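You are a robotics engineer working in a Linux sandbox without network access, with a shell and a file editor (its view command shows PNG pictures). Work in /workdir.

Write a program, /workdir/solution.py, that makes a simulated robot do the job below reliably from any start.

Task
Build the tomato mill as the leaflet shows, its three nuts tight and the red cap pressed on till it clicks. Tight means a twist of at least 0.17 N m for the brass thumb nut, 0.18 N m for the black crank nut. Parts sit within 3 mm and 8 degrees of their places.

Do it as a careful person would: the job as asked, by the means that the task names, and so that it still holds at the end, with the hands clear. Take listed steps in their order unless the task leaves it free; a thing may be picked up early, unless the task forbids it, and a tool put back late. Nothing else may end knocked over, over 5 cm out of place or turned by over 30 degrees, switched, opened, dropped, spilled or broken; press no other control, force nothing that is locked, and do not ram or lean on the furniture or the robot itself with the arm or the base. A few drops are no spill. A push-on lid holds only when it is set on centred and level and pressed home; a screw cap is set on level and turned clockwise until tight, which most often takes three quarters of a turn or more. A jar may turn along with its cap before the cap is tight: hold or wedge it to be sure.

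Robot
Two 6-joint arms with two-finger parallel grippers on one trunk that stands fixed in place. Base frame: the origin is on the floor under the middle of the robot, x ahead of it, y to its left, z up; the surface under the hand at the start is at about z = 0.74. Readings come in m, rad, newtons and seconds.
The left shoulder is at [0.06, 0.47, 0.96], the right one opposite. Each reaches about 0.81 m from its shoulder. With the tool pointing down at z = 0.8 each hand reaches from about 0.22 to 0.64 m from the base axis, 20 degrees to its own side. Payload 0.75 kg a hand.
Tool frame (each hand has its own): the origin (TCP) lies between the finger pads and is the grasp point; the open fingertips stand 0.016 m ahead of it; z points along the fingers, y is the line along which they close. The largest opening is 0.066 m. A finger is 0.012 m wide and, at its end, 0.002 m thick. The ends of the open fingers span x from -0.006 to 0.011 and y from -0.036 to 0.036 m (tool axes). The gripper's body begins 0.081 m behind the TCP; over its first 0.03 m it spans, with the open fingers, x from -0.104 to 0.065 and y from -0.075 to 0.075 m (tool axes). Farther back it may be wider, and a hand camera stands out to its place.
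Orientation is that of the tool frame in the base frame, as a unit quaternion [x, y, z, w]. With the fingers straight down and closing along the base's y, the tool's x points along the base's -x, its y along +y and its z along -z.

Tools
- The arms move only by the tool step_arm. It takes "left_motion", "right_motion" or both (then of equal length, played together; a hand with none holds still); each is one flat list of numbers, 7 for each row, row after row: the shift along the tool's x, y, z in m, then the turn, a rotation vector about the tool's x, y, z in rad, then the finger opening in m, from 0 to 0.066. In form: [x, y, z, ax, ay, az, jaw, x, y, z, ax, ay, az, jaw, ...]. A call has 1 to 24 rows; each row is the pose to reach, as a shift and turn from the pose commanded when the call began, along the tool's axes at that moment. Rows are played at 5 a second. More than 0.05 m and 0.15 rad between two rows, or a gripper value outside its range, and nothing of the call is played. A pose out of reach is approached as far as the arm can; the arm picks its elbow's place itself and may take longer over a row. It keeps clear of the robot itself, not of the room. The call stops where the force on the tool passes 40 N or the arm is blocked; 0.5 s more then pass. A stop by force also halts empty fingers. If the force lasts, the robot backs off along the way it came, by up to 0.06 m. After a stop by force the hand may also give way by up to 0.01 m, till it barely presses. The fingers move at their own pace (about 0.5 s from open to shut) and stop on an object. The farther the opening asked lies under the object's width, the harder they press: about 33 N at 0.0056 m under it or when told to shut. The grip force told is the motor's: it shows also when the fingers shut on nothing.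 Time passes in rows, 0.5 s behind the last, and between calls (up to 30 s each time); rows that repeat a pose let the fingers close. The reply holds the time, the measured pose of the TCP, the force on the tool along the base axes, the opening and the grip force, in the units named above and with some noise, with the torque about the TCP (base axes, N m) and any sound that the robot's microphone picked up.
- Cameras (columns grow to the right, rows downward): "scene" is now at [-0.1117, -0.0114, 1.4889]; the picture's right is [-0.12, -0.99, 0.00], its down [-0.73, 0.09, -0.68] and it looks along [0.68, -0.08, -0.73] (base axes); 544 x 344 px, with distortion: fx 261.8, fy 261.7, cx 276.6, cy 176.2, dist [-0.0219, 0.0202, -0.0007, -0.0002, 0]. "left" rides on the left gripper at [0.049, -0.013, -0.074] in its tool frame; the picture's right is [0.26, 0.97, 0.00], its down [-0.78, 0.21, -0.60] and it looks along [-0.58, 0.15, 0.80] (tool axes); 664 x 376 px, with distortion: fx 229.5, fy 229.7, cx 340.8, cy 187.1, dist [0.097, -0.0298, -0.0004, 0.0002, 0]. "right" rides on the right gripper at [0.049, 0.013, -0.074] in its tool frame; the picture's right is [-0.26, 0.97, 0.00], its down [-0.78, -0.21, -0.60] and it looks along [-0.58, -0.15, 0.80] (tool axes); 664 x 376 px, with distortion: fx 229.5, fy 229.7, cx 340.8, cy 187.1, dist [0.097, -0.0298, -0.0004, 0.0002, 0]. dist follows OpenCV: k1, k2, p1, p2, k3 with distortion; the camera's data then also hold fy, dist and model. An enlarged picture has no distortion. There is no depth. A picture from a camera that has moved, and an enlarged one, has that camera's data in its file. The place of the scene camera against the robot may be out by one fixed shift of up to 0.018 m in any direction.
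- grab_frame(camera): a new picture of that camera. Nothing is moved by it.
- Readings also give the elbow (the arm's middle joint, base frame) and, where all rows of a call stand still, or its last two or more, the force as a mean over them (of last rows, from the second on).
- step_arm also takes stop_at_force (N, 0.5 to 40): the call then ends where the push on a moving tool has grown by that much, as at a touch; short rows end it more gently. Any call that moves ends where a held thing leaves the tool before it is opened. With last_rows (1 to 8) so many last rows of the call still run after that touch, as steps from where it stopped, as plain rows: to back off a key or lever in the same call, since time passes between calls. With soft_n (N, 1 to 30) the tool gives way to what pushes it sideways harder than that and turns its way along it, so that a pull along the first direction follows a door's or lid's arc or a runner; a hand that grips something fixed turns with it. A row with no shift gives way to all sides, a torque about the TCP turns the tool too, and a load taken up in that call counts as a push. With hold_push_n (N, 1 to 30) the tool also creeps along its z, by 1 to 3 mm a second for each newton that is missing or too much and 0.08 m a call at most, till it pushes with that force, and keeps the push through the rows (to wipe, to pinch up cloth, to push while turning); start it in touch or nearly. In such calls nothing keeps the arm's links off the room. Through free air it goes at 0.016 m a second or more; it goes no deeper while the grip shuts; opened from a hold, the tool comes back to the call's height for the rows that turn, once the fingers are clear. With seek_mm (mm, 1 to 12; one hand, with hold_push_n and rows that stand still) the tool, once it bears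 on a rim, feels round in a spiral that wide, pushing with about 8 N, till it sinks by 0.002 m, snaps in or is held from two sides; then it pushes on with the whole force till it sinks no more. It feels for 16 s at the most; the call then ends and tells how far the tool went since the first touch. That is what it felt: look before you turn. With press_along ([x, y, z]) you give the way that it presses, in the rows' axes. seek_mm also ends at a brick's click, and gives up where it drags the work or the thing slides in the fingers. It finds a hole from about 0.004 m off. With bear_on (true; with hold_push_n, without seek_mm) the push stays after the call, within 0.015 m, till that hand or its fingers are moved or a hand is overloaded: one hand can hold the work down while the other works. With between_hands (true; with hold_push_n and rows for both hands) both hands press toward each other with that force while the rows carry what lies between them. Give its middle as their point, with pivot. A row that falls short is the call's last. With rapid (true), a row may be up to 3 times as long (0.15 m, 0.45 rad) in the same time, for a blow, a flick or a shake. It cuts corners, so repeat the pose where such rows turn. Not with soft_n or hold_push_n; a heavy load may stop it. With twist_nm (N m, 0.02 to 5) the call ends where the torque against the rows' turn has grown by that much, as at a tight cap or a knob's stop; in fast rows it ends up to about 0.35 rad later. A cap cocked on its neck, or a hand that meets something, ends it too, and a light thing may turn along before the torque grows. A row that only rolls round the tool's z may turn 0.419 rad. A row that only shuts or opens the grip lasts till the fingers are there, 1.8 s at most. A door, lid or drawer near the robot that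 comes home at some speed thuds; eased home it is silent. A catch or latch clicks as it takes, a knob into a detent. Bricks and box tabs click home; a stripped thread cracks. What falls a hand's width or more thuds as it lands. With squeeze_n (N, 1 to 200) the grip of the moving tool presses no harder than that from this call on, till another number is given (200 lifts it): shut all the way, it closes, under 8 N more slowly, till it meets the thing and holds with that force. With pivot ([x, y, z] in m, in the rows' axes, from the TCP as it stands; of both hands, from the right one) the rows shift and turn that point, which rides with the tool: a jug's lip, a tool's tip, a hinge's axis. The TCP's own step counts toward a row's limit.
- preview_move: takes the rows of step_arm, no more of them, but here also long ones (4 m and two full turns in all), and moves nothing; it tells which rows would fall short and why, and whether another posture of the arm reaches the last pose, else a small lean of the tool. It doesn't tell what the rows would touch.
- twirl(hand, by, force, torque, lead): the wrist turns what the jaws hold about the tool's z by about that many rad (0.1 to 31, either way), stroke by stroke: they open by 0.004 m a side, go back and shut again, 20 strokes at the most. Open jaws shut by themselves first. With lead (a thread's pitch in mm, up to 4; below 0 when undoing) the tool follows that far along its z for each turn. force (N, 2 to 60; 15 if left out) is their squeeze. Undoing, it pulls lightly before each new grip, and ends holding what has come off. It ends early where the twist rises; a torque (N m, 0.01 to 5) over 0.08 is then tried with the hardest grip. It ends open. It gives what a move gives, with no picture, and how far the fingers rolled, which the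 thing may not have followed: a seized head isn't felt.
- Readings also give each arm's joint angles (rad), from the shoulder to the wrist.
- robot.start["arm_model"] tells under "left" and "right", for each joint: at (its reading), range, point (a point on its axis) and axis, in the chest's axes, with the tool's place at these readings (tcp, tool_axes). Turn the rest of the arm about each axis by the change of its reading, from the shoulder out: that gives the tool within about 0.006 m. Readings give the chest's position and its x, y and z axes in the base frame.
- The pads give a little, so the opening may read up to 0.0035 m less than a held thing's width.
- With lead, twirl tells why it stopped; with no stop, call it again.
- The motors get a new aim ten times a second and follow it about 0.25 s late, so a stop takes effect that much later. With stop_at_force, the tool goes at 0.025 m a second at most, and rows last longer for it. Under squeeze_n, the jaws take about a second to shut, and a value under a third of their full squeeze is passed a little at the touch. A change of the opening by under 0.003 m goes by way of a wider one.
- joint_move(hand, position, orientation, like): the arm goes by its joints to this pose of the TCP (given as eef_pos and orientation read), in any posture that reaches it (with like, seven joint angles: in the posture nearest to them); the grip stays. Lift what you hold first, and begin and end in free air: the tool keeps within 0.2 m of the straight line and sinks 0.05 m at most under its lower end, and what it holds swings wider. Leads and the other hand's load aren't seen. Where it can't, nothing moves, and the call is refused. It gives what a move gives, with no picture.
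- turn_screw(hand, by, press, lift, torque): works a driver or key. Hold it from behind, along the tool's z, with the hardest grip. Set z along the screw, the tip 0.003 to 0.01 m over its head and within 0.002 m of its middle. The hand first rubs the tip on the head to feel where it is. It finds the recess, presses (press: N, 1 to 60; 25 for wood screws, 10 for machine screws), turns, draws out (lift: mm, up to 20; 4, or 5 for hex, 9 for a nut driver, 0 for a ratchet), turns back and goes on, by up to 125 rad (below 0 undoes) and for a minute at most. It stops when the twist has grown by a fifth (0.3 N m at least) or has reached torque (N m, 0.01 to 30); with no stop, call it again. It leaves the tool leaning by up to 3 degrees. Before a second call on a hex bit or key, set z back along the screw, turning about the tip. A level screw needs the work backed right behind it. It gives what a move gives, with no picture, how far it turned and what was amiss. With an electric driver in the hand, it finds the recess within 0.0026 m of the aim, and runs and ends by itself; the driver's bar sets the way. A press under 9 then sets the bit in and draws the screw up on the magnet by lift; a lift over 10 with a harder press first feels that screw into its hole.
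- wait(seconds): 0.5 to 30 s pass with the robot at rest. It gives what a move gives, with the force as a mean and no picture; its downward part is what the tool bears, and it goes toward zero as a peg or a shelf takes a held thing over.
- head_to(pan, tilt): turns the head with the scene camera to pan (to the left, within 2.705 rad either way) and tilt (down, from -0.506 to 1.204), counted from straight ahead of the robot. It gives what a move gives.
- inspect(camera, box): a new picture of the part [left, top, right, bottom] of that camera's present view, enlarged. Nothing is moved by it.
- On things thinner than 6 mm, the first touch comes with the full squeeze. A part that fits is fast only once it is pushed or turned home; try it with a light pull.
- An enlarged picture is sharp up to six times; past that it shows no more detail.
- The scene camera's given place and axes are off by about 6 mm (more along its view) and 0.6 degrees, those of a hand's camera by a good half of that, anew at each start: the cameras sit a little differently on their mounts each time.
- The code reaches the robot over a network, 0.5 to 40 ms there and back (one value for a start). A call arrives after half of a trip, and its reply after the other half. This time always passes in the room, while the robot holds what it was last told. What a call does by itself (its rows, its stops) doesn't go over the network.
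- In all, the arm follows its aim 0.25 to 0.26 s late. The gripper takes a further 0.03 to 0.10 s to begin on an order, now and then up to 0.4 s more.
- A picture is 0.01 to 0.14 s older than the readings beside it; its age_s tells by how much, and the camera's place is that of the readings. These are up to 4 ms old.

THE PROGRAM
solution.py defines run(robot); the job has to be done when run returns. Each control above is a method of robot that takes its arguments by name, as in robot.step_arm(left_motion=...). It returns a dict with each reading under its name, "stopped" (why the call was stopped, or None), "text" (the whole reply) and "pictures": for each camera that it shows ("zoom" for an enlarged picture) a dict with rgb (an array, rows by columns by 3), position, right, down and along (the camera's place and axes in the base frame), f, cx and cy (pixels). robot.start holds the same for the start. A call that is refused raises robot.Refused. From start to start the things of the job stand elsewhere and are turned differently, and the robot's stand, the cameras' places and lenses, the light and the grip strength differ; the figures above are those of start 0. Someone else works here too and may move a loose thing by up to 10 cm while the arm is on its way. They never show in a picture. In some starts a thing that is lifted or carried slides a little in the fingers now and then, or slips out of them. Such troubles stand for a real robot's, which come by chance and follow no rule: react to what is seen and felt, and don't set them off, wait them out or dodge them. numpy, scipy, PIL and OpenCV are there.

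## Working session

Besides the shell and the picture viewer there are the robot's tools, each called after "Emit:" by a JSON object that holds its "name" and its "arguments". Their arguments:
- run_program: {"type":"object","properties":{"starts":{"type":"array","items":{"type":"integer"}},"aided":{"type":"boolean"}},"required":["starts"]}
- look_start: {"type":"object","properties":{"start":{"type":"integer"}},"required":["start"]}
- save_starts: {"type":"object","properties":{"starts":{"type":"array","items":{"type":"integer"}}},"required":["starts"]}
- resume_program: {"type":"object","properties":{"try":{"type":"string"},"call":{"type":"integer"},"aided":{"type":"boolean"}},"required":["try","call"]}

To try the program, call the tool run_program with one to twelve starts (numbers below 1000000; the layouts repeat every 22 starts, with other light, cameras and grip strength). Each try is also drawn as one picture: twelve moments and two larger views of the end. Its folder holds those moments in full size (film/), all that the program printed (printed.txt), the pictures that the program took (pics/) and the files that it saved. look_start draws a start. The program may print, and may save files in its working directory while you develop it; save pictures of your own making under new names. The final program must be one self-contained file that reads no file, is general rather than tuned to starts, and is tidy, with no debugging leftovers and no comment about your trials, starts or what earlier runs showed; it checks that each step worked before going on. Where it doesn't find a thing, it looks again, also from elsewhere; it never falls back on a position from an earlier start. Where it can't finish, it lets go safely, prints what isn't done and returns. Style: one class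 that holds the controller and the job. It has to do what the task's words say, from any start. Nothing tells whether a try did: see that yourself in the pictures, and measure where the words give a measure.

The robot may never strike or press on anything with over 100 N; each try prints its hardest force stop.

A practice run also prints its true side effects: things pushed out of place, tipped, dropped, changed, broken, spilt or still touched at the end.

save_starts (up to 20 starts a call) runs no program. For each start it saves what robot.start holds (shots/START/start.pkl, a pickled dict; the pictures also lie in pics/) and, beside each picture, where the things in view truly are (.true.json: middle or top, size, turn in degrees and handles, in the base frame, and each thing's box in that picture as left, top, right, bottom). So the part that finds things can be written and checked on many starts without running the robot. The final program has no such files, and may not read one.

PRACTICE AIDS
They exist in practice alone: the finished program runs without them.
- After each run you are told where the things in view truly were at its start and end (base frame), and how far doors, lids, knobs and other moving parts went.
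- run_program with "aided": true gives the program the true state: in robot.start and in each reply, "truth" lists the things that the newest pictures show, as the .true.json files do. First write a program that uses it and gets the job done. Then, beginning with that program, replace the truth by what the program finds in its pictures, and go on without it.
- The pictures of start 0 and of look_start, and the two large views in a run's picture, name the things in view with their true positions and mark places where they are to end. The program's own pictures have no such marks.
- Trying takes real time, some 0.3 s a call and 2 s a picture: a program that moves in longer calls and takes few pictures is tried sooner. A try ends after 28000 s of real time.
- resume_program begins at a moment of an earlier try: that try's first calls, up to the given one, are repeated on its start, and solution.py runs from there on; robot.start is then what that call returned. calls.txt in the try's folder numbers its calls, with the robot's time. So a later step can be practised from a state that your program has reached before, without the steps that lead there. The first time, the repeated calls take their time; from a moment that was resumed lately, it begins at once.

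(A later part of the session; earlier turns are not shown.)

```bash
cd /workdir; cat src/f_find.py src/g_class.py
```

```text
# ---------------------------------------------------------------- finding things on the table

Find = namedtuple('Find', 'pose score fit picture')


def ground(picture, stride=1):
    """The point of the table's plane behind each pixel."""
    v, u = np.indices(picture.size[::-1])[:, ::stride, ::stride]
    return on_plane(picture, np.dstack([u, v]), TABLE)


def over_table(P):
    return np.all((P[..., :2] > TABLE_AREA[0]) & (P[..., :2] < TABLE_AREA[1]), axis=-1)


def covered(picture, bodies):
    """The pixels in and right beside the bodies."""
    P = ground(picture, 3)
    mask = np.zeros(P.shape[:2], bool)
    for shape, T in bodies:
        mask |= hidden(shape, apply(inv(T), P.reshape(-1, 3) - MM * Z), apply(inv(T), picture.eye[:3, 3]),
                       -MM).reshape(mask.shape)
    mask = cv2.dilate(mask.astype(np.uint8), np.ones((3, 3), np.uint8))
    return cv2.resize(mask, None, fx=3, fy=3, interpolation=cv2.INTER_NEAREST)[:picture.size[1], :picture.size[0]] > 0


def sort_colours(picture):
    """Gives a picture a mask for each colour, and one of the table's pixels that nothing known explains."""
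    picture.unexplained = over_table(ground(picture)) & ~covered(picture, picture.screens)
    log = np.log(cv2.GaussianBlur(picture.rgb.astype(np.float32), (0, 0), 1.0) + 8)
    log -= np.median(log[picture.unexplained], axis=0) if picture.unexplained.any() else 0
    tints = (log[..., 0] - log[..., 1], log[..., 2] - log[..., 1], log[..., 1])
    picture.colours = {name: np.all([(low < tint) & (tint < high) for tint, (low, high) in zip(tints, ranges)], axis=0)
                       for name, ranges in COLOURS.items()}


def patches(pictures, kind):
    """Places where a part's colour gathers, the strongest first."""
    found = []
    for picture in pictures:
        scale = picture.f / project(picture, on_plane(picture, picture.size / 2, TABLE))[1]
        mask = (picture.colours[kind.colour] & picture.unexplained).astype(np.float32)
        width = max(1.5, 0.22 * kind.radius * scale)
        density, around = (cv2.GaussianBlur(cv2.pyrDown(mask), (0, 0), k * width) for k in (1, 2.5))
        density -= around * (2.0 if kind.radius < 0.02 else 0.0)
        for v, u in np.argwhere((density > 0.025) & (density >= cv2.dilate(density, np.ones((5, 5), np.uint8)))):
            uv = 2.0 * np.array([u, v])
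            room = min(*uv, *(picture.size - uv)) / (kind.radius * scale + 10)
            found.append((density[v, u] * min(room, 1), picture, on_plane(picture, uv, TABLE + 0.015)))
    return sorted(found, key=lambda patch: -patch[0])


def sweep(picture, name, point, rest):
    """The best pose near a point, or None, for a kind of part that lies on the table in the given way."""
    kind, best = KINDS[name], (0.0, None)
    period, centre = kind.turn if abs(rest[2, 2]) > 0.99 else 2 * np.pi, middle_of(name, rest)
    reach = int((0.6 * kind.radius + 0.5 * min(kind.height, 0.05) + 0.006) * picture.f / project(picture, point)[1])
    for yaw in np.arange(0, period, 0.12 if kind.radius > 0.1 else 0.2) if period else [0.0]:
        T = shift([*point[:2], TABLE]) @ spin(yaw) @ shift(-centre * [1, 1, 0]) @ rest
        for score, by in slide(picture, [(SHAPES[name], T)], min(reach, 120), picture.screens, 1):
            if score > best[0]:
                middle = np.r_[point[:2], TABLE + centre[2] * 2 / 3]
                best = score, shift(on_plane(picture, project(picture, middle)[0] + by, middle[2]) - middle) @ T
    return best[1]


def locate(picture, name, point, rest):
    """Like sweep, but refined: the pose, how well the picture agrees with it, and the last fit."""
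    shape, T = SHAPES[name], sweep(picture, name, point, rest)
    if T is None:
        return Find(None, 0.0, None, picture)
    turns = np.arange(-16, 17) * 0.035 if KINDS[name].turn or abs(rest[2, 2]) < 0.99 else [0.0]
    for prior in spread(8, 8, 0.3, 0.3, 0.3, 6), spread(3, 3, 0.3, 0.3, 0.3, 3):
        T = max((nudged(T, np.r_[0, 0, 0, 0, 0, a], middle_of(name, T)) for a in turns),
                key=lambda turned: agreement(picture, [(shape, turned)], picture.screens))
        found = match(picture, [(shape, T)], T[:3, 3], prior, picture.screens, 1)
        T = nudged(T, found.move)
    shown, whole = outline(picture, [(shape, T)], picture.screens), outline(picture, [(shape, T)], margin=-1000)
    score = agreement(picture, [(shape, T)], picture.screens) * min(1.0, 1.3 * len(shown[0]) / max(len(whole[0]), 1))
    return Find(T, score, found, picture)


def spot(pictures, name, ways):
    """The best find of a kind of part in colour-sorted pictures, lying in one of the given ways."""
    tried, best = [], Find(None, 0.0, None, None)
    for _, picture, point in patches(pictures, KINDS[name]):
        if len(tried) == 10 or best.score > 0.5:
            break
        if all(norm(point - other) > 0.4 * KINDS[name].radius + 0.004 for other in tried):
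            tried.append(point)
            best = max([best] + [locate(picture, name, point, rest) for rest in ways], key=lambda find: find.score)
    return best


def leaflet_block(picture):
    """The standing leaflet as an obstacle: a slab behind the lower edge of the white patch at the back."""
    P = ground(picture)
    white = picture.colours['white'] & (P[..., 0] > 0.62) & (P[..., 0] < 1.1) & (np.abs(P[..., 1]) < 0.75)
    white = cv2.morphologyEx(white.astype(np.uint8), cv2.MORPH_CLOSE, np.ones((5, 5), np.uint8))
    count, labels, stats, _ = cv2.connectedComponentsWithStats(cv2.morphologyEx(white, cv2.MORPH_OPEN, np.ones((7, 7))))
    ends = np.array([[0.71, -0.7], [0.71, 0.7]])
    if count > 1:
        sheet = labels == 1 + stats[1:, cv2.CC_STAT_AREA].argmax()
        hull = cv2.convexHull(P[sheet][:, :2].astype(np.float32))[:, 0]
        hull = cv2.approxPolyDP(hull, 0.012, True)[:, 0]
        sides = [np.array(side) for side in zip(hull, np.roll(hull, 1, axis=0)) if abs(side[0][1] - side[1][1]) > 0.2]
        ends = min(sides, key=lambda side: side[:, 0].mean(), default=ends)
    along = unit(ends[1] - ends[0])
    ends = ends + np.outer([-0.02, 0.02], along)
    corners = np.vstack([ends - [0.005, 0], ends + [0.1, 0]]) / MM
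    return block(np.vstack([at_height(corners, TABLE / MM), at_height(corners + [50, 0], TABLE / MM + 280)]))


# ---------------------------------------------------------------- the controller and the job

class Trouble(Exception):
    """A step did not go as it should."""


class Astray(Trouble):
    """A part is not where it was thought to be."""

    def __init__(self, part, how):
        super().__init__('the %s %s' % (part.name, how))
        self.part = part


class MillBuilder:
    """Drives the arms, keeps the estimate of the scene, and builds the mill step by step."""

    def __init__(self, robot):
        self.robot = robot
        self.covariance = np.zeros((0, 0))
        self.head = SimpleNamespace(error=np.zeros(6), slot=self.new_slot(HEAD_DOUBT))
        self.arms = {hand: SimpleNamespace(
            q=None, aim=None, jaw=OPEN, opening=OPEN, force=None, twist=None, held=None,
            mount=camera_mount(hand), error=np.zeros(len(ARM_DOUBT)), slot=self.new_slot(ARM_DOUBT),
            looked_from=np.zeros(6), drive=DRIVE.copy(),
            drive_doubt=np.array([np.diag(row ** 2) for row in DRIVE_DOUBT]))
            for hand in SIDE}
        self.parts = {name: SimpleNamespace(
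            name=name, kind=kind, shape=SHAPES[kind], pose=None, slot=self.new_slot(np.eye(6)),
            hand=None, in_hand=None, source=None, fitter=None, mounted=False, visited=[])
            for name, kind in PARTS.items()}
        self.furniture, self.worker, self.sound = [DECK], 'right', ''
        self.lenses, self.undone = robot.start['pictures'], [*SEATS, 'last turn of the crank']
        self.read(robot.start)
        for arm in self.arms.values():
            arm.aim = arm.q

    # ------------------------------------------------------------ the estimate

    def new_slot(self, doubt):
        first = len(self.covariance)
        self.covariance = np.pad(self.covariance, (0, len(doubt)))
        self.covariance[first:, first:] = doubt
        return slice(first, first + len(doubt))

    def forget(self, slot, doubt):
        self.covariance[slot], self.covariance[:, slot] = 0, 0
        self.covariance[slot, slot] = doubt

    def read(self, reply):
        """Takes in a reply's readings; the tool's pose is told more finely than the joint angles."""
        weights = np.array([6, 6, 6, 1, 1, 1.0])
        for hand, arm in self.arms.items():
            q = np.delete(np.array(reply[hand + '_joint angles']), 2)
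            told = pose(Rotation.from_quat(reply[hand + '_orientation']).as_matrix(), reply[hand + '_eef_pos'])
            J = jacobian(hand, q) * weights[:, None]
            arm.q = q + np.linalg.solve(J.T @ J + np.eye(6), J.T @ (weights * twist(forward(hand, q), told)))
            arm.opening, arm.force = reply[hand + '_opening'], np.array(reply[hand + '_contact_force'])
            arm.twist = -told[:3, 2] @ reply[hand + '_ft_torque']
        self.sound = reply.get('heard') or self.sound
        self.carry()
        return reply

    def carry(self):
        """Lets the held parts follow their hands."""
        for hand, arm in self.arms.items():
            if arm.held:
                arm.held.pose = self.tool(hand) @ arm.held.in_hand

    def loads(self, hand, q, push=np.zeros(3)):
        held = self.arms[hand].held
        return joint_loads(hand, q, -push - (KINDS[held.kind].weight * Z if held else 0))

    def tool(self, hand, q=None):
        """The true pose of the tool at the joint readings q, or as it stands."""
        arm = self.arms[hand]
        q = arm.q if q is None else q
        offsets, flex, base, tip, local = np.split(arm.error, ERROR_GROUPS)
        return nudged(shift(base) @ forward(hand, q + offsets + flex * self.loads(hand, q)) @ shift(tip), local)

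    def joints(self, hand, T):
        """The joint readings at which the tool truly has the pose T; None if it cannot get there."""
        offsets, flex, base, tip, local = np.split(self.arms[hand].error, ERROR_GROUPS)
        true = inverse(hand, shift(-base) @ nudged(T, -local) @ shift(-tip))
        if np.isnan(true).any():
            return None
        q = true - offsets - flex * self.loads(hand, true - offsets)
        q = true - offsets - flex * self.loads(hand, q)
        q[5] = wrap(q[5])
        return q if np.all((q > JOINT_LOW) & (q < JOINT_HIGH)) else None

    def snap(self, camera, point=None, radius=None):
        """A picture, of the whole view or enlarged about a point of the room."""
        native = self.lenses[camera]
        size = np.array(native['rgb'].shape[1::-1])
        middle, half = size / 2, size / 2
        if point is not None:
            seen = apply(inv(self.head.pose if camera == 'scene' else self.tool(camera) @ self.arms[camera].mount),
                         point)
            depth = max(seen[2], 0.03)
            slope = np.clip(seen[:2] / depth, -1.4, 1.4)
            slope *= 1 + native['dist'][0] * (slope @ slope) + native['dist'][1] * (slope @ slope) ** 2
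            half = size / size[1] * np.clip(native['f'] * radius / depth, size[1] / 12, size[1] / 2)
            middle = np.clip(native['f'] * slope + [native['cx'], native['cy']], half, size - half)
        box = [int(round(value)) for value in (*(middle - half), *(middle + half))]
        shot = self.robot.inspect(camera=camera, box=box)['pictures']['zoom']
        picture = make_picture(shot['rgb'], shot['f'], (shot['cx'], shot['cy']), None)
        picture.camera, picture.arms = camera, {hand: (arm.q, arm.opening) for hand, arm in self.arms.items()}
        if camera == 'scene':
            axes = Rotation.from_matrix(np.c_[shot['right'], shot['down'], shot['along']]).as_matrix()
            self.head.pose = picture.told = pose(axes, shot['position'])
            self.covariance[self.head.slot, self.head.slot] += HEAD_DOUBT / 1000
        return self.placed(picture)

    def placed(self, picture):
        """Gives a picture its camera's pose and its screens as they are estimated now."""
        picture.screens = []
        for hand, (q, opening) in picture.arms.items():
            picture.screens.append((fingers(opening), self.tool(hand, q)))
            if hand == picture.camera:
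                picture.eye = self.tool(hand, q) @ self.arms[hand].mount
            else:
                picture.screens.append((Shape(balls=[self.balls(hand, q, opening)[2 * len(FINGER_BALLS):]]), np.eye(4)))
        if picture.camera == 'scene':
            picture.eye = nudged(picture.told, self.head.error)
        return picture

    def arm_columns(self, hand, q, pivot):
        """How each error of an arm moves its tool about the pivot."""
        # What the model of the arm leaves unexplained holds only near the posture in which it was seen.
        arm = self.arms[hand]
        local, kept = slice(arm.slot.stop - 6, arm.slot.stop), np.exp(-norm((q - arm.looked_from) * POSTURE_SCALE))
        arm.looked_from = q
        arm.error[-6:] *= kept
        self.covariance[local] *= kept
        self.covariance[:, local] *= kept
        self.covariance[local, local] += (1 - kept ** 2) * ARM_DOUBT[-6:, -6:]
        self.carry()
        T, J = self.tool(hand, q), jacobian(hand, q + arm.error[:6])
        return lever(T[:3, 3], pivot) @ np.c_[J, J * self.loads(hand, q), np.eye(6, 3), np.eye(6, 3) @ T[:3, :3], np.eye(6)]

    def sensitivity(self, picture, pivot, part=None):
        """How each error of the estimate moves a part, about the pivot, against a picture's camera.

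        A held part's own error is a move about the pads, in the tool's axes."""
        H = np.zeros((6, len(self.covariance)))
        if part and part.hand:
            H[:, self.arms[part.hand].slot] = self.arm_columns(part.hand, picture.arms[part.hand][0], pivot)
            T = self.tool(part.hand)
            H[:, part.slot] = lever(apply(T, PADS), pivot) @ np.kron(np.eye(2), T[:3, :3])
        elif part:
            H[:, part.slot] = lever(part.pose[:3, 3], pivot)
        if picture.camera == 'scene':
            picture.eye = nudged(picture.told, self.head.error)
            H[:, self.head.slot] = -lever(picture.eye[:3, 3], pivot)
        else:
            H[:, self.arms[picture.camera].slot] -= self.arm_columns(picture.camera, picture.arms[picture.camera][0], pivot)
            self.placed(picture)
        return H

    def absorb(self, H, prior, found):
        """The Kalman update for a fit that was made with this prior."""
        gain = self.covariance @ H.T @ np.linalg.inv(prior)
        self.covariance -= gain @ (prior - np.linalg.inv(np.linalg.inv(prior) + found.information)) @ gain.T
        self.covariance = (self.covariance + self.covariance.T) / 2
        change = gain @ found.move
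        for owner in (self.head, *self.arms.values()):
            owner.error += change[owner.slot]
        for part in self.parts.values():
            if part.hand:
                part.in_hand = nudged(part.in_hand, change[part.slot], PADS)
            elif part.pose is not None:
                part.pose = nudged(part.pose, change[part.slot])
        self.carry()

    def lying(self):
        """The parts whose place is known and that no hand holds."""
        return [part for part in self.parts.values() if part.pose is not None and not part.hand]

    def loose(self):
        """The parts on the table that are still to be mounted."""
        return [part for part in self.lying() if not part.mounted and part.kind != 'stand']

    def built(self, *kinds):
        """The parts of the mill so far, or those of some kinds."""
        return [part for part in self.lying() if part.mounted and (part.kind in kinds or not kinds)]
```

```bash
cd /workdir; cat src/h_look.py
```

```text
    # ------------------------------------------------------------ looking

    def middle(self, part):
        return middle_of(part.kind, part.pose)

    def screens_for(self, picture, part):
        """The picture's screens and the parts that may stand between its camera and this part."""
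        eye, found = picture.eye[:3, 3], list(picture.screens)
        for other in self.parts.values():
            if other is not part and other.pose is not None and gap_to_line(
                    self.middle(other), eye, self.middle(part)) < girth(part.kind) + girth(other.kind):
                found.append((other.shape, other.pose))
        return found

    def observe(self, picture, part, slips=(0,)):
        """Measures a part in a picture and refines the estimate; None if too little of it can show.

        slips: covariances, from the likeliest on, of what may have happened to the part unseen."""
        pivot = self.middle(part)
        H = self.sensitivity(picture, pivot, part)
        bodies, screens = [(part.shape, part.pose)], self.screens_for(picture, part)
        prior, enough = H @ self.covariance @ H.T + SHAPE_DOUBT, 14
        if np.trace(prior[:3, :3]) > (2.5 * MM) ** 2 or len(slips) > 1:
            enough = np.clip(0.25 * len(outline(picture, bodies, margin=-2000)[0]), 10, 60)
        if len(outline(picture, bodies, screens)[0]) < enough:
            return None
        prior += depth_doubt(part.kind, pivot - picture.eye[:3, 3])
        priors = [prior + H[:, part.slot] @ (slip + np.zeros((6, 6))) @ H[:, part.slot].T for slip in slips]
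        fits = [match(picture, bodies, pivot, prior, screens) for prior in priors]
        i = np.argmax([merit(*pair) for pair in zip(fits, priors)] - (0.03 if part.hand else 0.12) * np.arange(len(fits)))
        if fits[i].share < LEAST_SHARE or surprise(fits[i], priors[i]) > 30:
            return False
        self.covariance[part.slot, part.slot] += slips[i]
        self.absorb(H, priors[i], fits[i])
        return True

    def observe_all(self, picture):
        """Measures all parts that no hand holds; gives the outcome by their names."""
        return {part.name: self.observe(picture, part)
                for part in sorted(self.lying(), key=lambda part: -KINDS[part.kind].radius)}

    def groups(self):
        """The parts of the mill that may slide as one, and those that may turn as one, with their doubts."""
        groups = (self.built(), MILL_SLIP), (self.built('rotor'), CRANK_TURN), (self.built(*CRANKED), CRANK_TURN)
        return [(parts, doubt) for parts, doubt in groups if parts]

    def move_group(self, parts, move, doubt):
        """Notes a common move of parts, about the first one's origin, and the doubt about it."""
        origin, G = parts[0].pose[:3, 3], np.zeros((len(self.covariance), 6))
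        for part in parts:
            part.pose = nudged(part.pose, move, origin)
            G[part.slot] = lever(origin, part.pose[:3, 3])
        self.covariance += G @ doubt @ G.T

    def jostle(self):
        """Allows for the little that a touch may have moved the mill and turned its crank."""
        for parts, doubt in self.groups():
            self.move_group(parts, np.zeros(6), doubt / 50)

    def track(self, picture, parts, doubt):
        """Lets a group of parts follow a larger move, if a picture shows that they have made one."""
        bodies, names = [(part.shape, part.pose) for part in parts], [part.name for part in parts]
        screens = picture.screens + [(part.shape, part.pose) for part in self.parts.values()
                                     if part.name not in names and part.pose is not None and (part.hand or part.mounted)]
        seen = outline(picture, bodies, screens)[0]
        if len(seen) < 80:
            return
        pivot = seen.mean(axis=0)
        H = self.sensitivity(picture, pivot, parts[0])
        A, prior = H[:, parts[0].slot], H @ self.covariance @ H.T + 4 * SHAPE_DOUBT
        still, wide = merit(match(picture, bodies, pivot, prior, screens, 1), prior), prior + A @ doubt @ A.T
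        if still < 0.72:
            moved = match(picture, bodies, pivot, wide, screens)
            if merit(moved, wide) > max(still + 0.08, LEAST_SHARE):
                self.move_group(parts, doubt @ A.T @ np.linalg.solve(wide, moved.move), doubt / 10)

    def observe_mill(self, picture):
        """Measures the parts of the mill; gives the outcome by their names. Only the head sees the mill whole."""
        for parts, doubt in self.groups():
            if picture.camera == 'scene' or doubt is CRANK_TURN:
                self.track(picture, parts, doubt)
        return {part.name: self.observe(picture, part) for part in self.built()}

    def head_view(self):
        return self.snap('scene', apply(self.parts['stand'].pose, 0.1 * Z), 0.125)

    def lock_on(self, picture):
        """Matches all parts as one, for a camera whose place is known only roughly."""
        pivot = on_plane(picture, picture.centre, TABLE)
        H = self.sensitivity(picture, pivot)
        prior, bodies = H @ self.covariance @ H.T + HEAD_DOUBT, [(part.shape, part.pose) for part in self.lying()]
        eye, fits = picture.eye, []
        for roll in (-0.09, -0.045, 0, 0.045, 0.09):
            turn = np.r_[0, 0, 0, roll * eye[:3, 2]]
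            for score, by in slide(picture, [(shape, nudged(T, turn, pivot)) for shape, T in bodies], 90,
                                   picture.screens, 2):
                fits.append((score, turn + np.r_[eye[:3, :2] @ by * norm(pivot - eye[:3, 3]) / picture.f, 0, 0, 0]))
        fits = [fit([picture], bodies, pivot, prior, picture.screens, (20, 12, 8, 6, 4, 3), start)
                for _, start in sorted(fits, key=lambda pair: -pair[0])[:5]]
        found = max(fits, key=lambda found: found.share * found.count ** 0.3, default=None)
        if found and found.share > 0.3:
            blunt = np.linalg.inv(np.linalg.inv(found.information) + spread(3, 3, 3, 0.7, 0.7, 0.7))
            self.absorb(H, prior, found._replace(information=blunt))
            return True
        return False

    def find_mount(self, hand, pictures):
        """Measures where a hand's camera sits against its fingers."""
        mount, bodies = camera_mount(hand), [(fingers(self.arms[hand].opening), np.eye(4))]
        for picture in pictures:
            picture.eye = mount
        prior, pivot = spread(3, 3, 3, 0.3, 0.3, 0.3), mount[:3, 3]
        starts = [np.r_[mount[:3, :3] @ np.r_[by * 0.09 / picture.f, depth], 0, 0, 0]
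                  for picture in pictures[:3] for _, by in slide(picture, bodies, 25, count=1)
                  for depth in (-0.005, 0, 0.005)]
        best = max((fit(pictures, bodies, pivot, prior, (), (8, 6, 4, 3, 2), start) for start in starts),
                   key=lambda found: found.share)
        self.arms[hand].mount = inv(nudged(np.eye(4), best.move, pivot)) @ mount
        return best.share

    def tie(self, part, support, doubt):
        """Lets a part share the errors of the part that it sits on."""
        A = lever(support.pose[:3, 3], part.pose[:3, 3])
        self.covariance[part.slot] = A @ self.covariance[support.slot]
        self.covariance[:, part.slot] = self.covariance[:, support.slot] @ A.T
        self.covariance[part.slot, part.slot] += doubt

    def follow_stand(self, last):
        """Lets what is mounted go along with the stand, which has moved from the pose last."""
        stand = self.parts['stand']
        for part in self.built():
            if part is not stand:
                part.pose = stand.pose @ inv(last) @ part.pose
                self.tie(part, stand, SEAT_DOUBT)

    def lay(self, part, T, doubt):
        """Notes that a part lies on the table at about the pose T, give or take doubt (mm)."""
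        rest = rest_of(part.kind, T)
        axis = 0 if abs(rest[2, 2]) > 0.99 else 2
        part.pose = pose(rot_z(heading(T[:3, axis]) - heading(rest[:3, axis])), [*T[:2, 3], TABLE]) @ rest
        self.forget(part.slot, spread(doubt, doubt, 0.2, 0.1, 0.1, min(doubt, 4) if KINDS[part.kind].turn or axis else 0.1))

    def sorted_out(self, picture):
        """The picture sorted by colour, with the furniture and the known parts struck out."""
        picture.screens += [(part.shape, part.pose) for part in self.lying()] + [(self.furniture[-1], np.eye(4))]
        sort_colours(picture)
        return picture

    def scan_table(self):
        """Enlarged head pictures that cover the table."""
        return [self.sorted_out(self.snap('scene', np.array([0.41, y, TABLE]), 0.22)) for y in (0.36, 0.0, -0.38)]

    def find_leaflet(self):
        picture = self.snap('scene')
        sort_colours(picture)
        self.furniture = [DECK, leaflet_block(picture)]

    def adopt(self, part, find):
        """Takes a find into the estimate."""
        self.lay(part, find.pose, 30)
        H = self.sensitivity(find.picture, self.middle(part), part)
        self.absorb(H, H @ self.covariance @ H.T + SHAPE_DOUBT,
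                    Fit(np.zeros(6), np.linalg.inv(spread(3, 3, 3, 2, 2, 2)), 1, 1))

    def discover(self, part, pictures, ways):
        """Searches colour-sorted pictures for a part that lies in one of the given ways."""
        find = spot(pictures, part.kind, ways)
        if find.score < LEAST_SCORE:
            return False
        self.adopt(part, find)
        for picture in pictures:
            picture.unexplained &= ~covered(picture, [(part.shape, part.pose)])
        return True

    def examine(self, part):
        """Looks at a part on the table from close by; tells whether it is there, and notes how it lies."""
        hand = min(SIDE, key=lambda hand: norm(self.middle(part) - shoulder(hand)))
        self.park(OTHER[hand])
        self.post_camera(hand, part, self.middle(part), 0.7)
        picture = self.close_up(hand, part, 0.025)
        picture.screens = self.screens_for(picture, part)
        finds = [locate(picture, part.kind, self.middle(part), rest) for rest in rests(part.kind)]
        finds = [find for find in finds if find.fit and find.fit.share > LEAST_SHARE]
        part.pose = None
        if finds:
            self.adopt(part, max(finds, key=lambda find: find.fit.count * (find.fit.share - LEAST_SHARE)))
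            self.observe(picture, part)
        return bool(finds)

    def survey(self):
        """Finds the parts with the head, then learns both arms' errors by looking at them from all over."""
        for hand in SIDE:
            self.follow(hand, [self.arms[hand].q, PARKED])
        self.read(self.robot.head_to(pan=0.0, tilt=0.87))
        self.find_leaflet()
        tiles = self.scan_table()
        for part in sorted(self.parts.values(), key=lambda part: -KINDS[part.kind].radius):
            self.discover(part, tiles, [np.eye(4)])
        pictures = []
        for hand, arm in self.arms.items():
            seen = []
            for place, *angles in SURVEY:
                self.follow(hand, [arm.q, self.joints(hand, pointing(hand, place * np.array([1, SIDE[hand], 1]), *angles))])
                seen.append(self.snap(hand))
            self.follow(hand, [arm.q, PARKED])
            self.find_mount(hand, seen)
            locked = 0
            for picture in (seen[i] for i in (6, 3, 4, 5, 2, 1, 0)):
                locked += locked < 3 and self.lock_on(self.placed(picture))
                if locked:
                    self.observe_all(picture)
            pictures += seen
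            self.loosen(hand)
        # A second pass, from the first one's result, is free of its errors of linearisation.
        for arm in self.arms.values():
            self.forget(arm.slot, np.diag(np.diag(ARM_DOUBT) * np.r_[[0.1] * 6, [1] * 18]))
        self.forget(self.head.slot, HEAD_DOUBT / 10)
        for part in self.lying():
            self.lay(part, part.pose, 3)
        outcomes = [self.observe_all(self.placed(picture)) for picture in pictures + tiles]
        for part in self.lying():
            seen = [outcome[part.name] for outcome in outcomes]
            if seen.count(True) <= seen.count(False):
                part.pose = None
        self.find_leaflet()

    def close_up(self, hand, part, margin=0.012):
        return self.snap(hand, self.middle(part), girth(part.kind) + margin)

    def look_at(self, hand, part, margin=0.012):
        """Measures a part in an enlarged picture of a hand's camera."""
        return self.observe(self.close_up(hand, part, margin), part)

    def search_views(self):
        """Pictures to search in: those of the head, then those of each hand from all over the table."""
        for hand in SIDE:
            self.park(hand)
        yield self.scan_table()
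        for hand in SIDE:
            for place, *angles in SURVEY[1:]:
                self.travel(hand, pointing(hand, place * np.array([1, SIDE[hand], 1]), *angles))
                yield [self.sorted_out(self.snap(hand))]
            self.park(hand)

    def regain(self, part):
        """Finds a part again, anywhere on the table; one that is not there may still be on the mill."""
        last, mounted = part.pose, part.mounted
        part.pose, part.mounted = None, False
        try:
            found = any(self.discover(part, pictures, rests(part.kind)) and self.examine(part)
                        for pictures in self.search_views())
        finally:
            if part.pose is None and mounted:
                part.pose, part.mounted = last, True
        if not found and not mounted:
            raise Trouble('the %s is nowhere to be seen' % part.name)
        if part.kind == 'stand' and last is not None:
            part.pose = max(part.pose @ spins(np.pi), key=lambda T: T[:3, 0] @ last[:3, 0])
            self.follow_stand(last)
        elif part.mounted:
            self.tie(part, self.parts[SEATS[part.name].support], LOOSE_DOUBT)
```

```bash
cd /workdir; cat src/i_plan.py
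```

```text
    # ------------------------------------------------------------ planning

    def balls(self, hand, q, opening, load=None):
        """Balls (x, y, z, radius) that cover an arm from the elbow on, and a load given in the tool's frame."""
        finger = FINGER_BALLS + [0, opening / 2, 0, 0]
        balls = np.vstack([finger, finger * [1, -1, 1, 1], BODY_BALLS] + [load] * (load is not None))
        elbow, wrist = chain(hand, q)[2][2:4]
        return np.vstack([np.c_[apply(self.tool(hand, q), balls[:, :3]), balls[:, 3]],
                          np.c_[np.linspace(wrist, elbow, 7), np.full(7, 0.045)]])

    def obstacles(self, without=None, site=None):
        """Kind and pose of all parts but one; with a site, as they will be when that one's turn comes."""
        poses = {part.name: part.pose for part in self.parts.values() if part is not without and part.pose is not None}
        if site is not None:
            names = list(PARTS)
            poses.update({name: site @ shift(built_place(name)) for name in names[:names.index(without.name)]
                          if not self.parts[name].mounted})
        return [(PARTS[name], T) for name, T in poses.items()]

    def clearance(self, hand, path, opening, obstacles, load=None, other=None):
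        """For each posture of a path, the gap between the arm and the room, the obstacles and other balls."""
        balls = np.array([self.balls(hand, q, opening, load) for q in path])
        P, r = balls[..., :3].reshape(-1, 3), balls[..., 3].ravel()
        gap = np.min([distance(shape, P) for shape in self.furniture] + [P[:, 2] - TABLE], axis=0) - r
        for kind, T in obstacles:
            near = norm(P - middle_of(kind, T)) - r < girth(kind) + 0.04
            if near.any():
                gap[near] = np.minimum(gap[near], distance(SHAPES[kind], apply(inv(T), P[near])) - r[near])
        near = np.zeros(len(P), bool) if other is None else norm(P - other[-10, :3]) < 0.3
        if near.any():
            gap[near] = np.minimum(gap[near], (norm(P[near, None] - other[:, :3]) - other[:, 3]).min(axis=1) - r[near])
        return (gap * nimbleness(r)).reshape(len(path), -1).min(axis=1)

    def route(self, hand, goal):
        """The corners of a clear way through joint space from where the arm is to the goal."""
        arm = self.arms[hand]
        load, other = None, self.balls(OTHER[hand], self.arms[OTHER[hand]].q, self.arms[OTHER[hand]].opening)
        if arm.held:
            load = part_balls(arm.held.shape)
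            load[:, :3] = apply(arm.held.in_hand, load[:, :3])

        def raised(q, k):
            return q + k * (RAISED - q) * [0, 1, 1, 1, 1, 0]

        random = np.random.default_rng(0)
        options = [[]] + [[raised(arm.q, a), raised(goal, b)] for a, b in product((0.3, 0.6, 1.0), repeat=2)]
        options += [[raised(q, random.uniform(0, 1)) + random.normal(0, [0.15, 0.15, 0.15, 0.2, 0.3, 0.6])
                     for q in (arm.q, goal)] for _ in range(40)]
        best = np.inf, None
        for count, vias in enumerate(options):
            if best[0] < 0.2 + 0.03 * count:
                break
            corners = [arm.q] + [np.clip(q, JOINT_LOW, JOINT_HIGH) for q in vias] + [goal]
            path = [arm.q] + self.in_steps(hand, corners, 0.018)
            gaps = self.clearance(hand, path, arm.opening, self.obstacles(arm.held), load, other)
            steps = np.arange(len(path))
            wanted = np.minimum(0.03, np.minimum(gaps[0] + 0.003 * steps, gaps[-1] + 0.003 * steps[::-1]))
            cost = 0.003 * len(path) + np.sum((np.maximum(wanted - gaps, 0) / 0.012) ** 2)
            if cost < best[0] and np.all(gaps > np.minimum(wanted, 0.012) - 0.006):
                best = cost, corners
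        if best[1] is None:
            raise Trouble('the %s arm finds no clear way' % hand)
        return best[1]

    def ease(self, hand, places, ways, height):
        """Postures and their cost for each place of a part and each of the grasps ways.

        The hand has to come from the stand-off and to hold the part at the given height above its place."""
        T = places[..., None, :, :] @ np.array([grasp.pose for grasp in ways])
        T = np.stack([T, backed(T), shift(height * Z) @ T], axis=-3)
        offsets, flex, base, tip, _ = np.split(self.arms[hand].error, ERROR_GROUPS)
        paths = inverse(hand, shift(-base) @ T @ shift(-tip)) - offsets - flex * joint_loads(hand, RAISED)
        return paths, posture_cost(paths).max(axis=-1)

    def crowding(self, hand, path, opening, obstacles, kind, T):
        """The cost of the room that a hand lacks along a path that begins at a part with the pose T."""
        gap = self.clearance(hand, path[:1], opening, [(kind, T)] * bool(kind) + obstacles)[0]
        if gap > 0.003:
            gap = min(gap, self.clearance(hand, path[1:], opening, obstacles).min())
        return np.interp(gap, (0.003, 0.005, 0.007, 0.015), (12, 8, 1, 0)) if gap > 0.003 else np.inf

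    def best_place(self, hand, grasp, kind, places, paths, costs, obstacles):
        """The cost and the pose of that one of a part's like poses at which a grasp works best."""
        least, place = np.inf, None
        for i in np.argsort(costs):
            if costs[i] < least - 0.1:
                cost = costs[i] + self.crowding(hand, paths[i], grasp.opening, obstacles, kind, places[i])
                least, place = (cost, places[i]) if cost < least else (least, place)
        return least, place

    def fitters(self, part):
        """The hands that may mount a part: one of them has to hold the crank against the black nut."""
        return [self.worker] if part.kind == 'black' else list(SIDE)

    def transfer(self, part, source, targets, ways, obstacles, final=False):
        """The best way for one hand to carry a part to one of some places, on the table or finally in the mill.

        None if there is no way; else its turn leads from the first of the targets to the part's new pose."""
        ends, options, best = (source @ spins(KINDS[part.kind].turn), targets), [], None
        for hand in (self.fitters(part) if final else SIDE) if ways else ():
            eased = (self.ease(hand, ends[0], ways, LIFT),
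                     self.ease(hand, ends[1], ways, SEATS[part.name].clear * MM if final else LIFT))
            options += [(grasp.cost + sum(cost[:, i].min() for _, cost in eased), hand, grasp,
                         [(paths[:, i], cost[:, i]) for paths, cost in eased]) for i, grasp in enumerate(ways)]
        for hope, hand, grasp, eased in sorted(options, key=lambda option: option[0]):
            if hope >= (best.cost - 0.2 if best else np.inf):
                break
            second, end = self.best_place(hand, grasp, part.kind, ends[1], *eased[1], obstacles)
            if end is not None:
                first, start = self.best_place(hand, grasp, part.kind, ends[0], *eased[0], obstacles)
                if grasp.cost + first + second < (best.cost if best else np.inf):
                    best = Transfer(grasp.cost + first + second, hand,
                                    grasp._replace(pose=inv(source) @ start @ grasp.pose),
                                    inv(targets[0]) @ end @ inv(start) @ source)
        return best

    def gap_to(self, part, a, b):
        """How far a part's footprint lies from the stretches between the points a and b."""
        points = np.linspace(*spine(part.kind, part.pose), 7)
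        return np.min([gap_to_line(p, a, b) for p in points], axis=0) - KINDS[part.kind].half_width

    def stand_sweep(self, goals):
        """The stand's spine at some moments of its way to one or many goals."""
        now = self.parts['stand'].pose
        return [spine('stand', now + t * (goals - now)) for t in np.linspace(0, 1, 5)]

    def in_the_way(self, part, goals):
        """Whether a part lies where the stand has to pass, or too near its goal to be taken from there."""
        sweep = self.stand_sweep(goals)
        gaps = [self.gap_to(part, a, b) - KINDS['stand'].half_width for a, b in sweep]
        moves = norm(sweep[0][0] - sweep[-1][0]) + norm(sweep[0][1] - sweep[-1][1]) > 0.012
        return moves & (np.min(gaps, axis=0) < 0.012)

    def choose_site(self):
        """The pose for the stand, within the arms' reach from above, that takes the least work to get to."""
        now = self.parts['stand'].pose
        sites = np.array([shift([x, y, 0]) @ now @ spin(a) for x in np.arange(-26, 9) * 0.01
                          for y in np.arange(-30, 31) * 0.01 for a in np.arange(-10, 11) * 0.1])
        sites = sites[(workability(sites) > 0.016) & (np.min(spine('stand', sites), axis=0)[:, 0] > 0.27)]
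        work = sum(norm((sites - now) @ [s * STUD * MM, 0, 0, 1]) for s in (1, -1)) / 0.1
        moves = {}
        for part, name in product(self.loose(), SEATS):
            if name == part.name or part.kind == PARTS[name] == 'brass':
                gain = HAND * np.sin(min(0.6, max(grasp.tilt for grasp in grasps(part.kind) if grasp.final)))
                need = []
                for hand in SIDE:
                    serves = norm((sites @ np.r_[built_place(name), 1] - np.r_[shoulder(hand), 1])[:, :2]) < 0.54 + gain
                    far = norm((part.pose[:3, 3] - shoulder(hand))[:2])
                    need.append(np.where(serves, (far > 0.575 + gain) + 2.5 * (far > 0.72), 9))
                moves[part.name, name] = np.maximum(np.min(need, axis=0), self.in_the_way(part, sites))
        first, second = (name for name in SEATS if PARTS[name] == 'brass')
        work += sum(count for (name, _), count in moves.items() if PARTS[name] != 'brass')
        work += np.minimum(*(moves.get((first, a), 0) + moves.get((second, b), 0)
                             for a, b in ((first, second), (second, first))))
        return sites[work.argmin()]

    def mounting(self, part, source, site):
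        """The best way to mount a part from a pose on the table, once its turn has come; or None."""
        goal = self.seat(part) if self.parts[SEATS[part.name].support].mounted else site @ shift(built_place(part.name))
        ways = [grasp for grasp in grasps(part.kind) if grasp.final]
        return self.transfer(part, source, goal @ spins(KINDS[part.kind].turn), ways, self.obstacles(part, site), True)

    def free_spots(self, part):
        """Places on the table that have room for a part, however it is turned, and the room to spare."""
        radius = KINDS[part.kind].radius + KINDS[part.kind].middle
        spots = np.array([shift([x, y, TABLE]) for x in np.arange(0.215 + radius, 0.62, 0.025)
                          for y in np.arange(-0.6, 0.57, 0.025)])
        room = np.min([distance(shape, spots[:, :3, 3] + 0.01 * Z) for shape in self.furniture]
                      + [gap_to_line(spots[:, :2, 3], *spine(other.kind, other.pose)) - KINDS[other.kind].half_width
                         for other in self.lying() if other is not part], axis=0) - radius
        return spots[room > 0.012], room[room > 0.012]

    def choose_rest(self, hand):
        """A place on the table, best the one it came from, where a part can be set down as it is held."""
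        part = self.arms[hand].held
        lying = pose(part.source[:3, :3], rest_of(part.kind, part.source)[:3, 3])
        places = np.vstack([part.source[None], *(self.free_spots(part)[0][:, None] @ spins(np.pi / 4) @ lying)])
        places = places[places[:, 2, 3] < TABLE + lying[2, 3] + 0.005]
        grasp = Grasp(inv(part.in_hand), 0, self.arms[hand].opening + 0.012, 0, False, 0)
        paths, costs = self.ease(hand, shift(0.005 * Z) @ places, [grasp], LIFT)
        costs = costs[:, 0] + 10 * norm((places - part.source)[:, :2, 3])
        place = self.best_place(hand, grasp, None, places, paths[:, 0], costs, self.obstacles(part))[1]
        if place is None:
            raise Trouble('there is no place to put the %s down' % part.name)
        return place

    def choose_spot(self, part, site):
        """A move to a free place on the table, from which the part can be mounted or at least passed on."""
        kind, seat = KINDS[part.kind], SEATS[part.name]
        radius, (spots, room) = kind.radius + kind.middle, self.free_spots(part)
        new = np.min([norm(spots[:, :2, 3] - p[:2]) for p in [part.pose[:3, 3]] + part.visited], axis=0) > 0.037
        spots, room = spots[new], room[new]
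        swept = np.min([gap_to_line(spots[:, :2, 3], a, b) for a, b in self.stand_sweep(site)], axis=0)
        swept = swept < KINDS['stand'].half_width + radius + 0.02
        ways, seats = grasps(part.kind), site @ shift(built_place(part.name)) @ spins(kind.turn)
        now, later = self.obstacles(part), self.obstacles(part, site)
        give, take, detour = [], [], []
        for hand in SIDE:
            there = self.ease(hand, spots[:, None] @ spins(np.pi / 4), ways, LIFT)[1].min(axis=1)
            there += [grasp.cost for grasp in ways]
            give.append((there + self.ease(hand, part.pose @ spins(kind.turn), ways, LIFT)[1].min(axis=0)).min(axis=1))
            paths, costs = self.ease(hand, seats, ways, seat.clear * MM)
            mount = [self.best_place(hand, grasp, part.kind, seats, paths[:, i], costs[:, i], later)[0]
                     if grasp.final and hand in self.fitters(part) else np.inf for i, grasp in enumerate(ways)]
            take.append((there + mount).min(axis=1) + np.where(swept, np.inf, 0))
            detour.append(10 + min(mount) + np.minimum(3 * there.min(axis=1), 10)
                          + 10 * norm(spots[:, :2, 3] - shoulder(hand)[:2]))
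        detour = np.min(detour, axis=0)
        extra = 2 * np.maximum(0, 1 - room / 0.04) + 2 * norm(spots[:, :2, 3] - part.pose[:2, 3])
        hope = np.min(give, axis=0) + np.minimum(np.min(take, axis=0), detour) + extra
        best, tried = (np.inf, None, None), []
        for i in np.argsort(hope):
            if hope[i] + 0.3 * len(tried) >= best[0] or len(tried) == 30:
                break
            if all(norm(spots[i, :3, 3] - other) > 0.03 for other in tried):
                tried.append(spots[i, :3, 3])
                first = self.transfer(part, part.pose, spots[i] @ spins(0), ways, now)
                if first:
                    second = not swept[i] and self.mounting(part, spots[i] @ first.turn, site)
                    cost = first.cost + (second.cost if second else detour[i]) + extra[i]
                    best = (cost, first, spots[i] @ first.turn) if cost < best[0] else best
        return best

    def choose_turn(self, part):
        """A move that stands a fallen part up, or readies it for that on its side, or at least frees it; and its goal."""
        obstacles, (spots, room) = self.obstacles(part), self.free_spots(part)
        upright, side = rests(part.kind)[:2]
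        rest = rest_of(part.kind, part.pose)
        side = side if rest[2, 2] < -0.99 else rest
        awkward = [np.abs(norm(spots[:, :2, 3] - shoulder(hand)[:2]) - 0.42) - 2 * np.minimum(room, 0.07)
                   + 0.2 * norm(spots[:, :2, 3] - part.pose[:2, 3]) + 0.2 * np.abs(spots[:, 1, 3]) for hand in SIDE]
        places = np.vstack(spots[np.argsort(awkward, axis=1)[:, :9:4].ravel(), None] @ spins(np.pi / 4))
        for goal, halfway in (upright, False), (side, True), (rest, False):
            ways, options = turning_grasps(part.kind, rest, goal), []
            for place in places @ goal:
                first = self.transfer(part, part.pose, place[None], ways, obstacles)
                second = first and halfway and self.transfer(
                    part, place, place @ inv(side) @ spins(0), turning_grasps(part.kind, side, upright), obstacles)
                if second or first and not halfway:
                    options.append((first.cost + (second.cost if second else 0), first, place @ first.turn))
            if options:
                return min(options, key=lambda option: option[0])[1:]
        raise Trouble('there is no way to stand the %s up again' % part.name)

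    def choose_drag(self, site):
        """The best next pull on one of the stand's posts toward a site: hand, grasp and the shift."""
        stand, best = self.parts['stand'], (np.inf, None)
        for s in (1, -1):
            post = shift([s * STUD * MM, 0, 0])
            left = ((site - stand.pose) @ post)[:3, 3]
            by = left * min(1.0, 0.1 / (norm(left) + 1e-9))
            ways = [Grasp(post @ pinch((0, 0, height), azimuth, tilt, depth=10), 0.0148, 0.036, tilt, False,
                          (height - 45) / 50 + (tilt - 0.75) ** 2)
                    for height in (50, 75) for azimuth in np.arange(24) * np.pi / 12 for tilt in (0.65, 0.8, 0.95)]
            places = np.array([shift(t * by) @ stand.pose for t in (0, 0.33, 0.67, 1.1)])
            for hand in SIDE:
                paths, costs = self.ease(hand, places, ways, 0)
                costs = costs.max(axis=0) + [grasp.cost for grasp in ways] - 8 * norm(left) / max(
                    norm((site - stand.pose) @ [k * STUD * MM, 0, 0, 1]) for k in (1, -1))
                for i in np.argsort(costs):
                    if costs[i] < best[0]:
                        cost = costs[i] + self.crowding(hand, np.vstack(paths[:, i, :2]), ways[i].opening,
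                                                        self.obstacles(stand), 'stand', stand.pose)
                        best = (cost, (hand, ways[i], by)) if cost < best[0] else best
        if best[1] is None:
            raise Trouble('no hand can pull the stand')
        return best[1]

    def swept(self, hand, q):
        """An arm's balls for each of the rolls through which it can turn a nut."""
        return np.array([self.balls(hand, np.r_[q[:5], SIDE[hand] * roll], NUT_OPENING) for roll in ROLLS])

    def choose_hold(self, worker, q):
        """A grasp on the crank's pin for the other hand, and the rolls that it leaves to the worker at q."""
        hand, crank, swept = OTHER[worker], self.parts['crank'], self.swept(worker, q)
        ways = [Grasp(pinch((PIN, 0, 28), azimuth, tilt, depth=10) @ spin(flip), 0.0089, 0.028, tilt, False, 0)
                for azimuth, tilt, flip in product(np.arange(36) * np.pi / 18, np.arange(0.8, 1.6, 0.12), (0, np.pi))]
        paths, costs = self.ease(hand, crank.pose, ways, 0)
        best = np.inf, None
        for i in np.argsort(costs):
            if costs[i] + 3 >= best[0]:
                break
            balls = np.vstack([self.balls(hand, posture, ways[i].opening) for posture in paths[i, :2]])
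            gaps = (norm(swept[:, :, None, :3] - balls[:, :3]) - swept[..., 3:] - balls[:, 3]).min(axis=(1, 2))
            blocked = np.r_[-1, np.flatnonzero(gaps < 0.014), len(ROLLS)]
            k = np.diff(blocked).argmax()
            free = ROLLS[blocked[k] + 1:blocked[k + 1]]
            if len(free) > 5:
                cost = costs[i] + 16 / np.ptp(free) + self.crowding(
                    hand, paths[i, :2], ways[i].opening, self.obstacles(crank), 'crank', crank.pose)
                best = (cost, (ways[i], free[[0, -1]])) if cost < best[0] else best
        return best[1]

    def choose_lookout(self, hand, part, focus, least_dip):
        """A posture from which a free hand's camera sees a part from the side."""
        worker, sight = OTHER[hand], unit(np.array([-0.42, -0.11 * SIDE[hand], 0.9]))
        aimed = pose(rot(unit(np.cross(sight, Z)) * angle(sight, Z))) @ shift(-self.arms[hand].mount[:3, 3])
        ways = list(product(np.arange(24) * np.pi / 12, least_dip + 0.15 * np.arange(3), (0.25, 0.3, 0.35, 0.42)))
        eyes = np.array([shift(focus) @ pose(rot_z(bearing) @ rot_y(np.pi / 2 + dip)) @ shift(-far * Z)
                         for bearing, dip, far in ways])
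        postures = inverse(hand, eyes[:, None] @ spins(np.pi / 6) @ aimed)
        costs = posture_cost(postures) + np.array([[3 * dip + 10 * far] for _, dip, far in ways])
        other = self.balls(worker, self.arms[worker].q, OPEN)
        if part.kind == 'brass' and part.hand:
            other = np.vstack([*self.swept(worker, self.arms[worker].q)[::2, 2 * len(FINGER_BALLS):], other])
        best = np.inf, self.arms[hand].q
        for i in np.argsort(costs.min(axis=1)):
            q, cost = postures[i, costs[i].argmin()], costs[i].min()
            if cost < best[0] and self.clearance(hand, [q], OPEN, self.obstacles(), other=other)[0] > 0.05:
                view = self.placed(SimpleNamespace(camera=worker, arms={worker: (self.arms[worker].q, self.arms[worker].opening)},
                                                   f=400, centre=np.zeros(2), size=np.zeros(2)))
                view.eye = eyes[i]
                shown, whole = (len(outline(view, [(part.shape, part.pose)], screens, margin=-2000)[0])
                                for screens in (self.screens_for(view, part), []))
                cost += 6 * (1 - shown / max(whole, 1))
                best = (cost, q) if cost < best[0] else best
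        return best[1]
```

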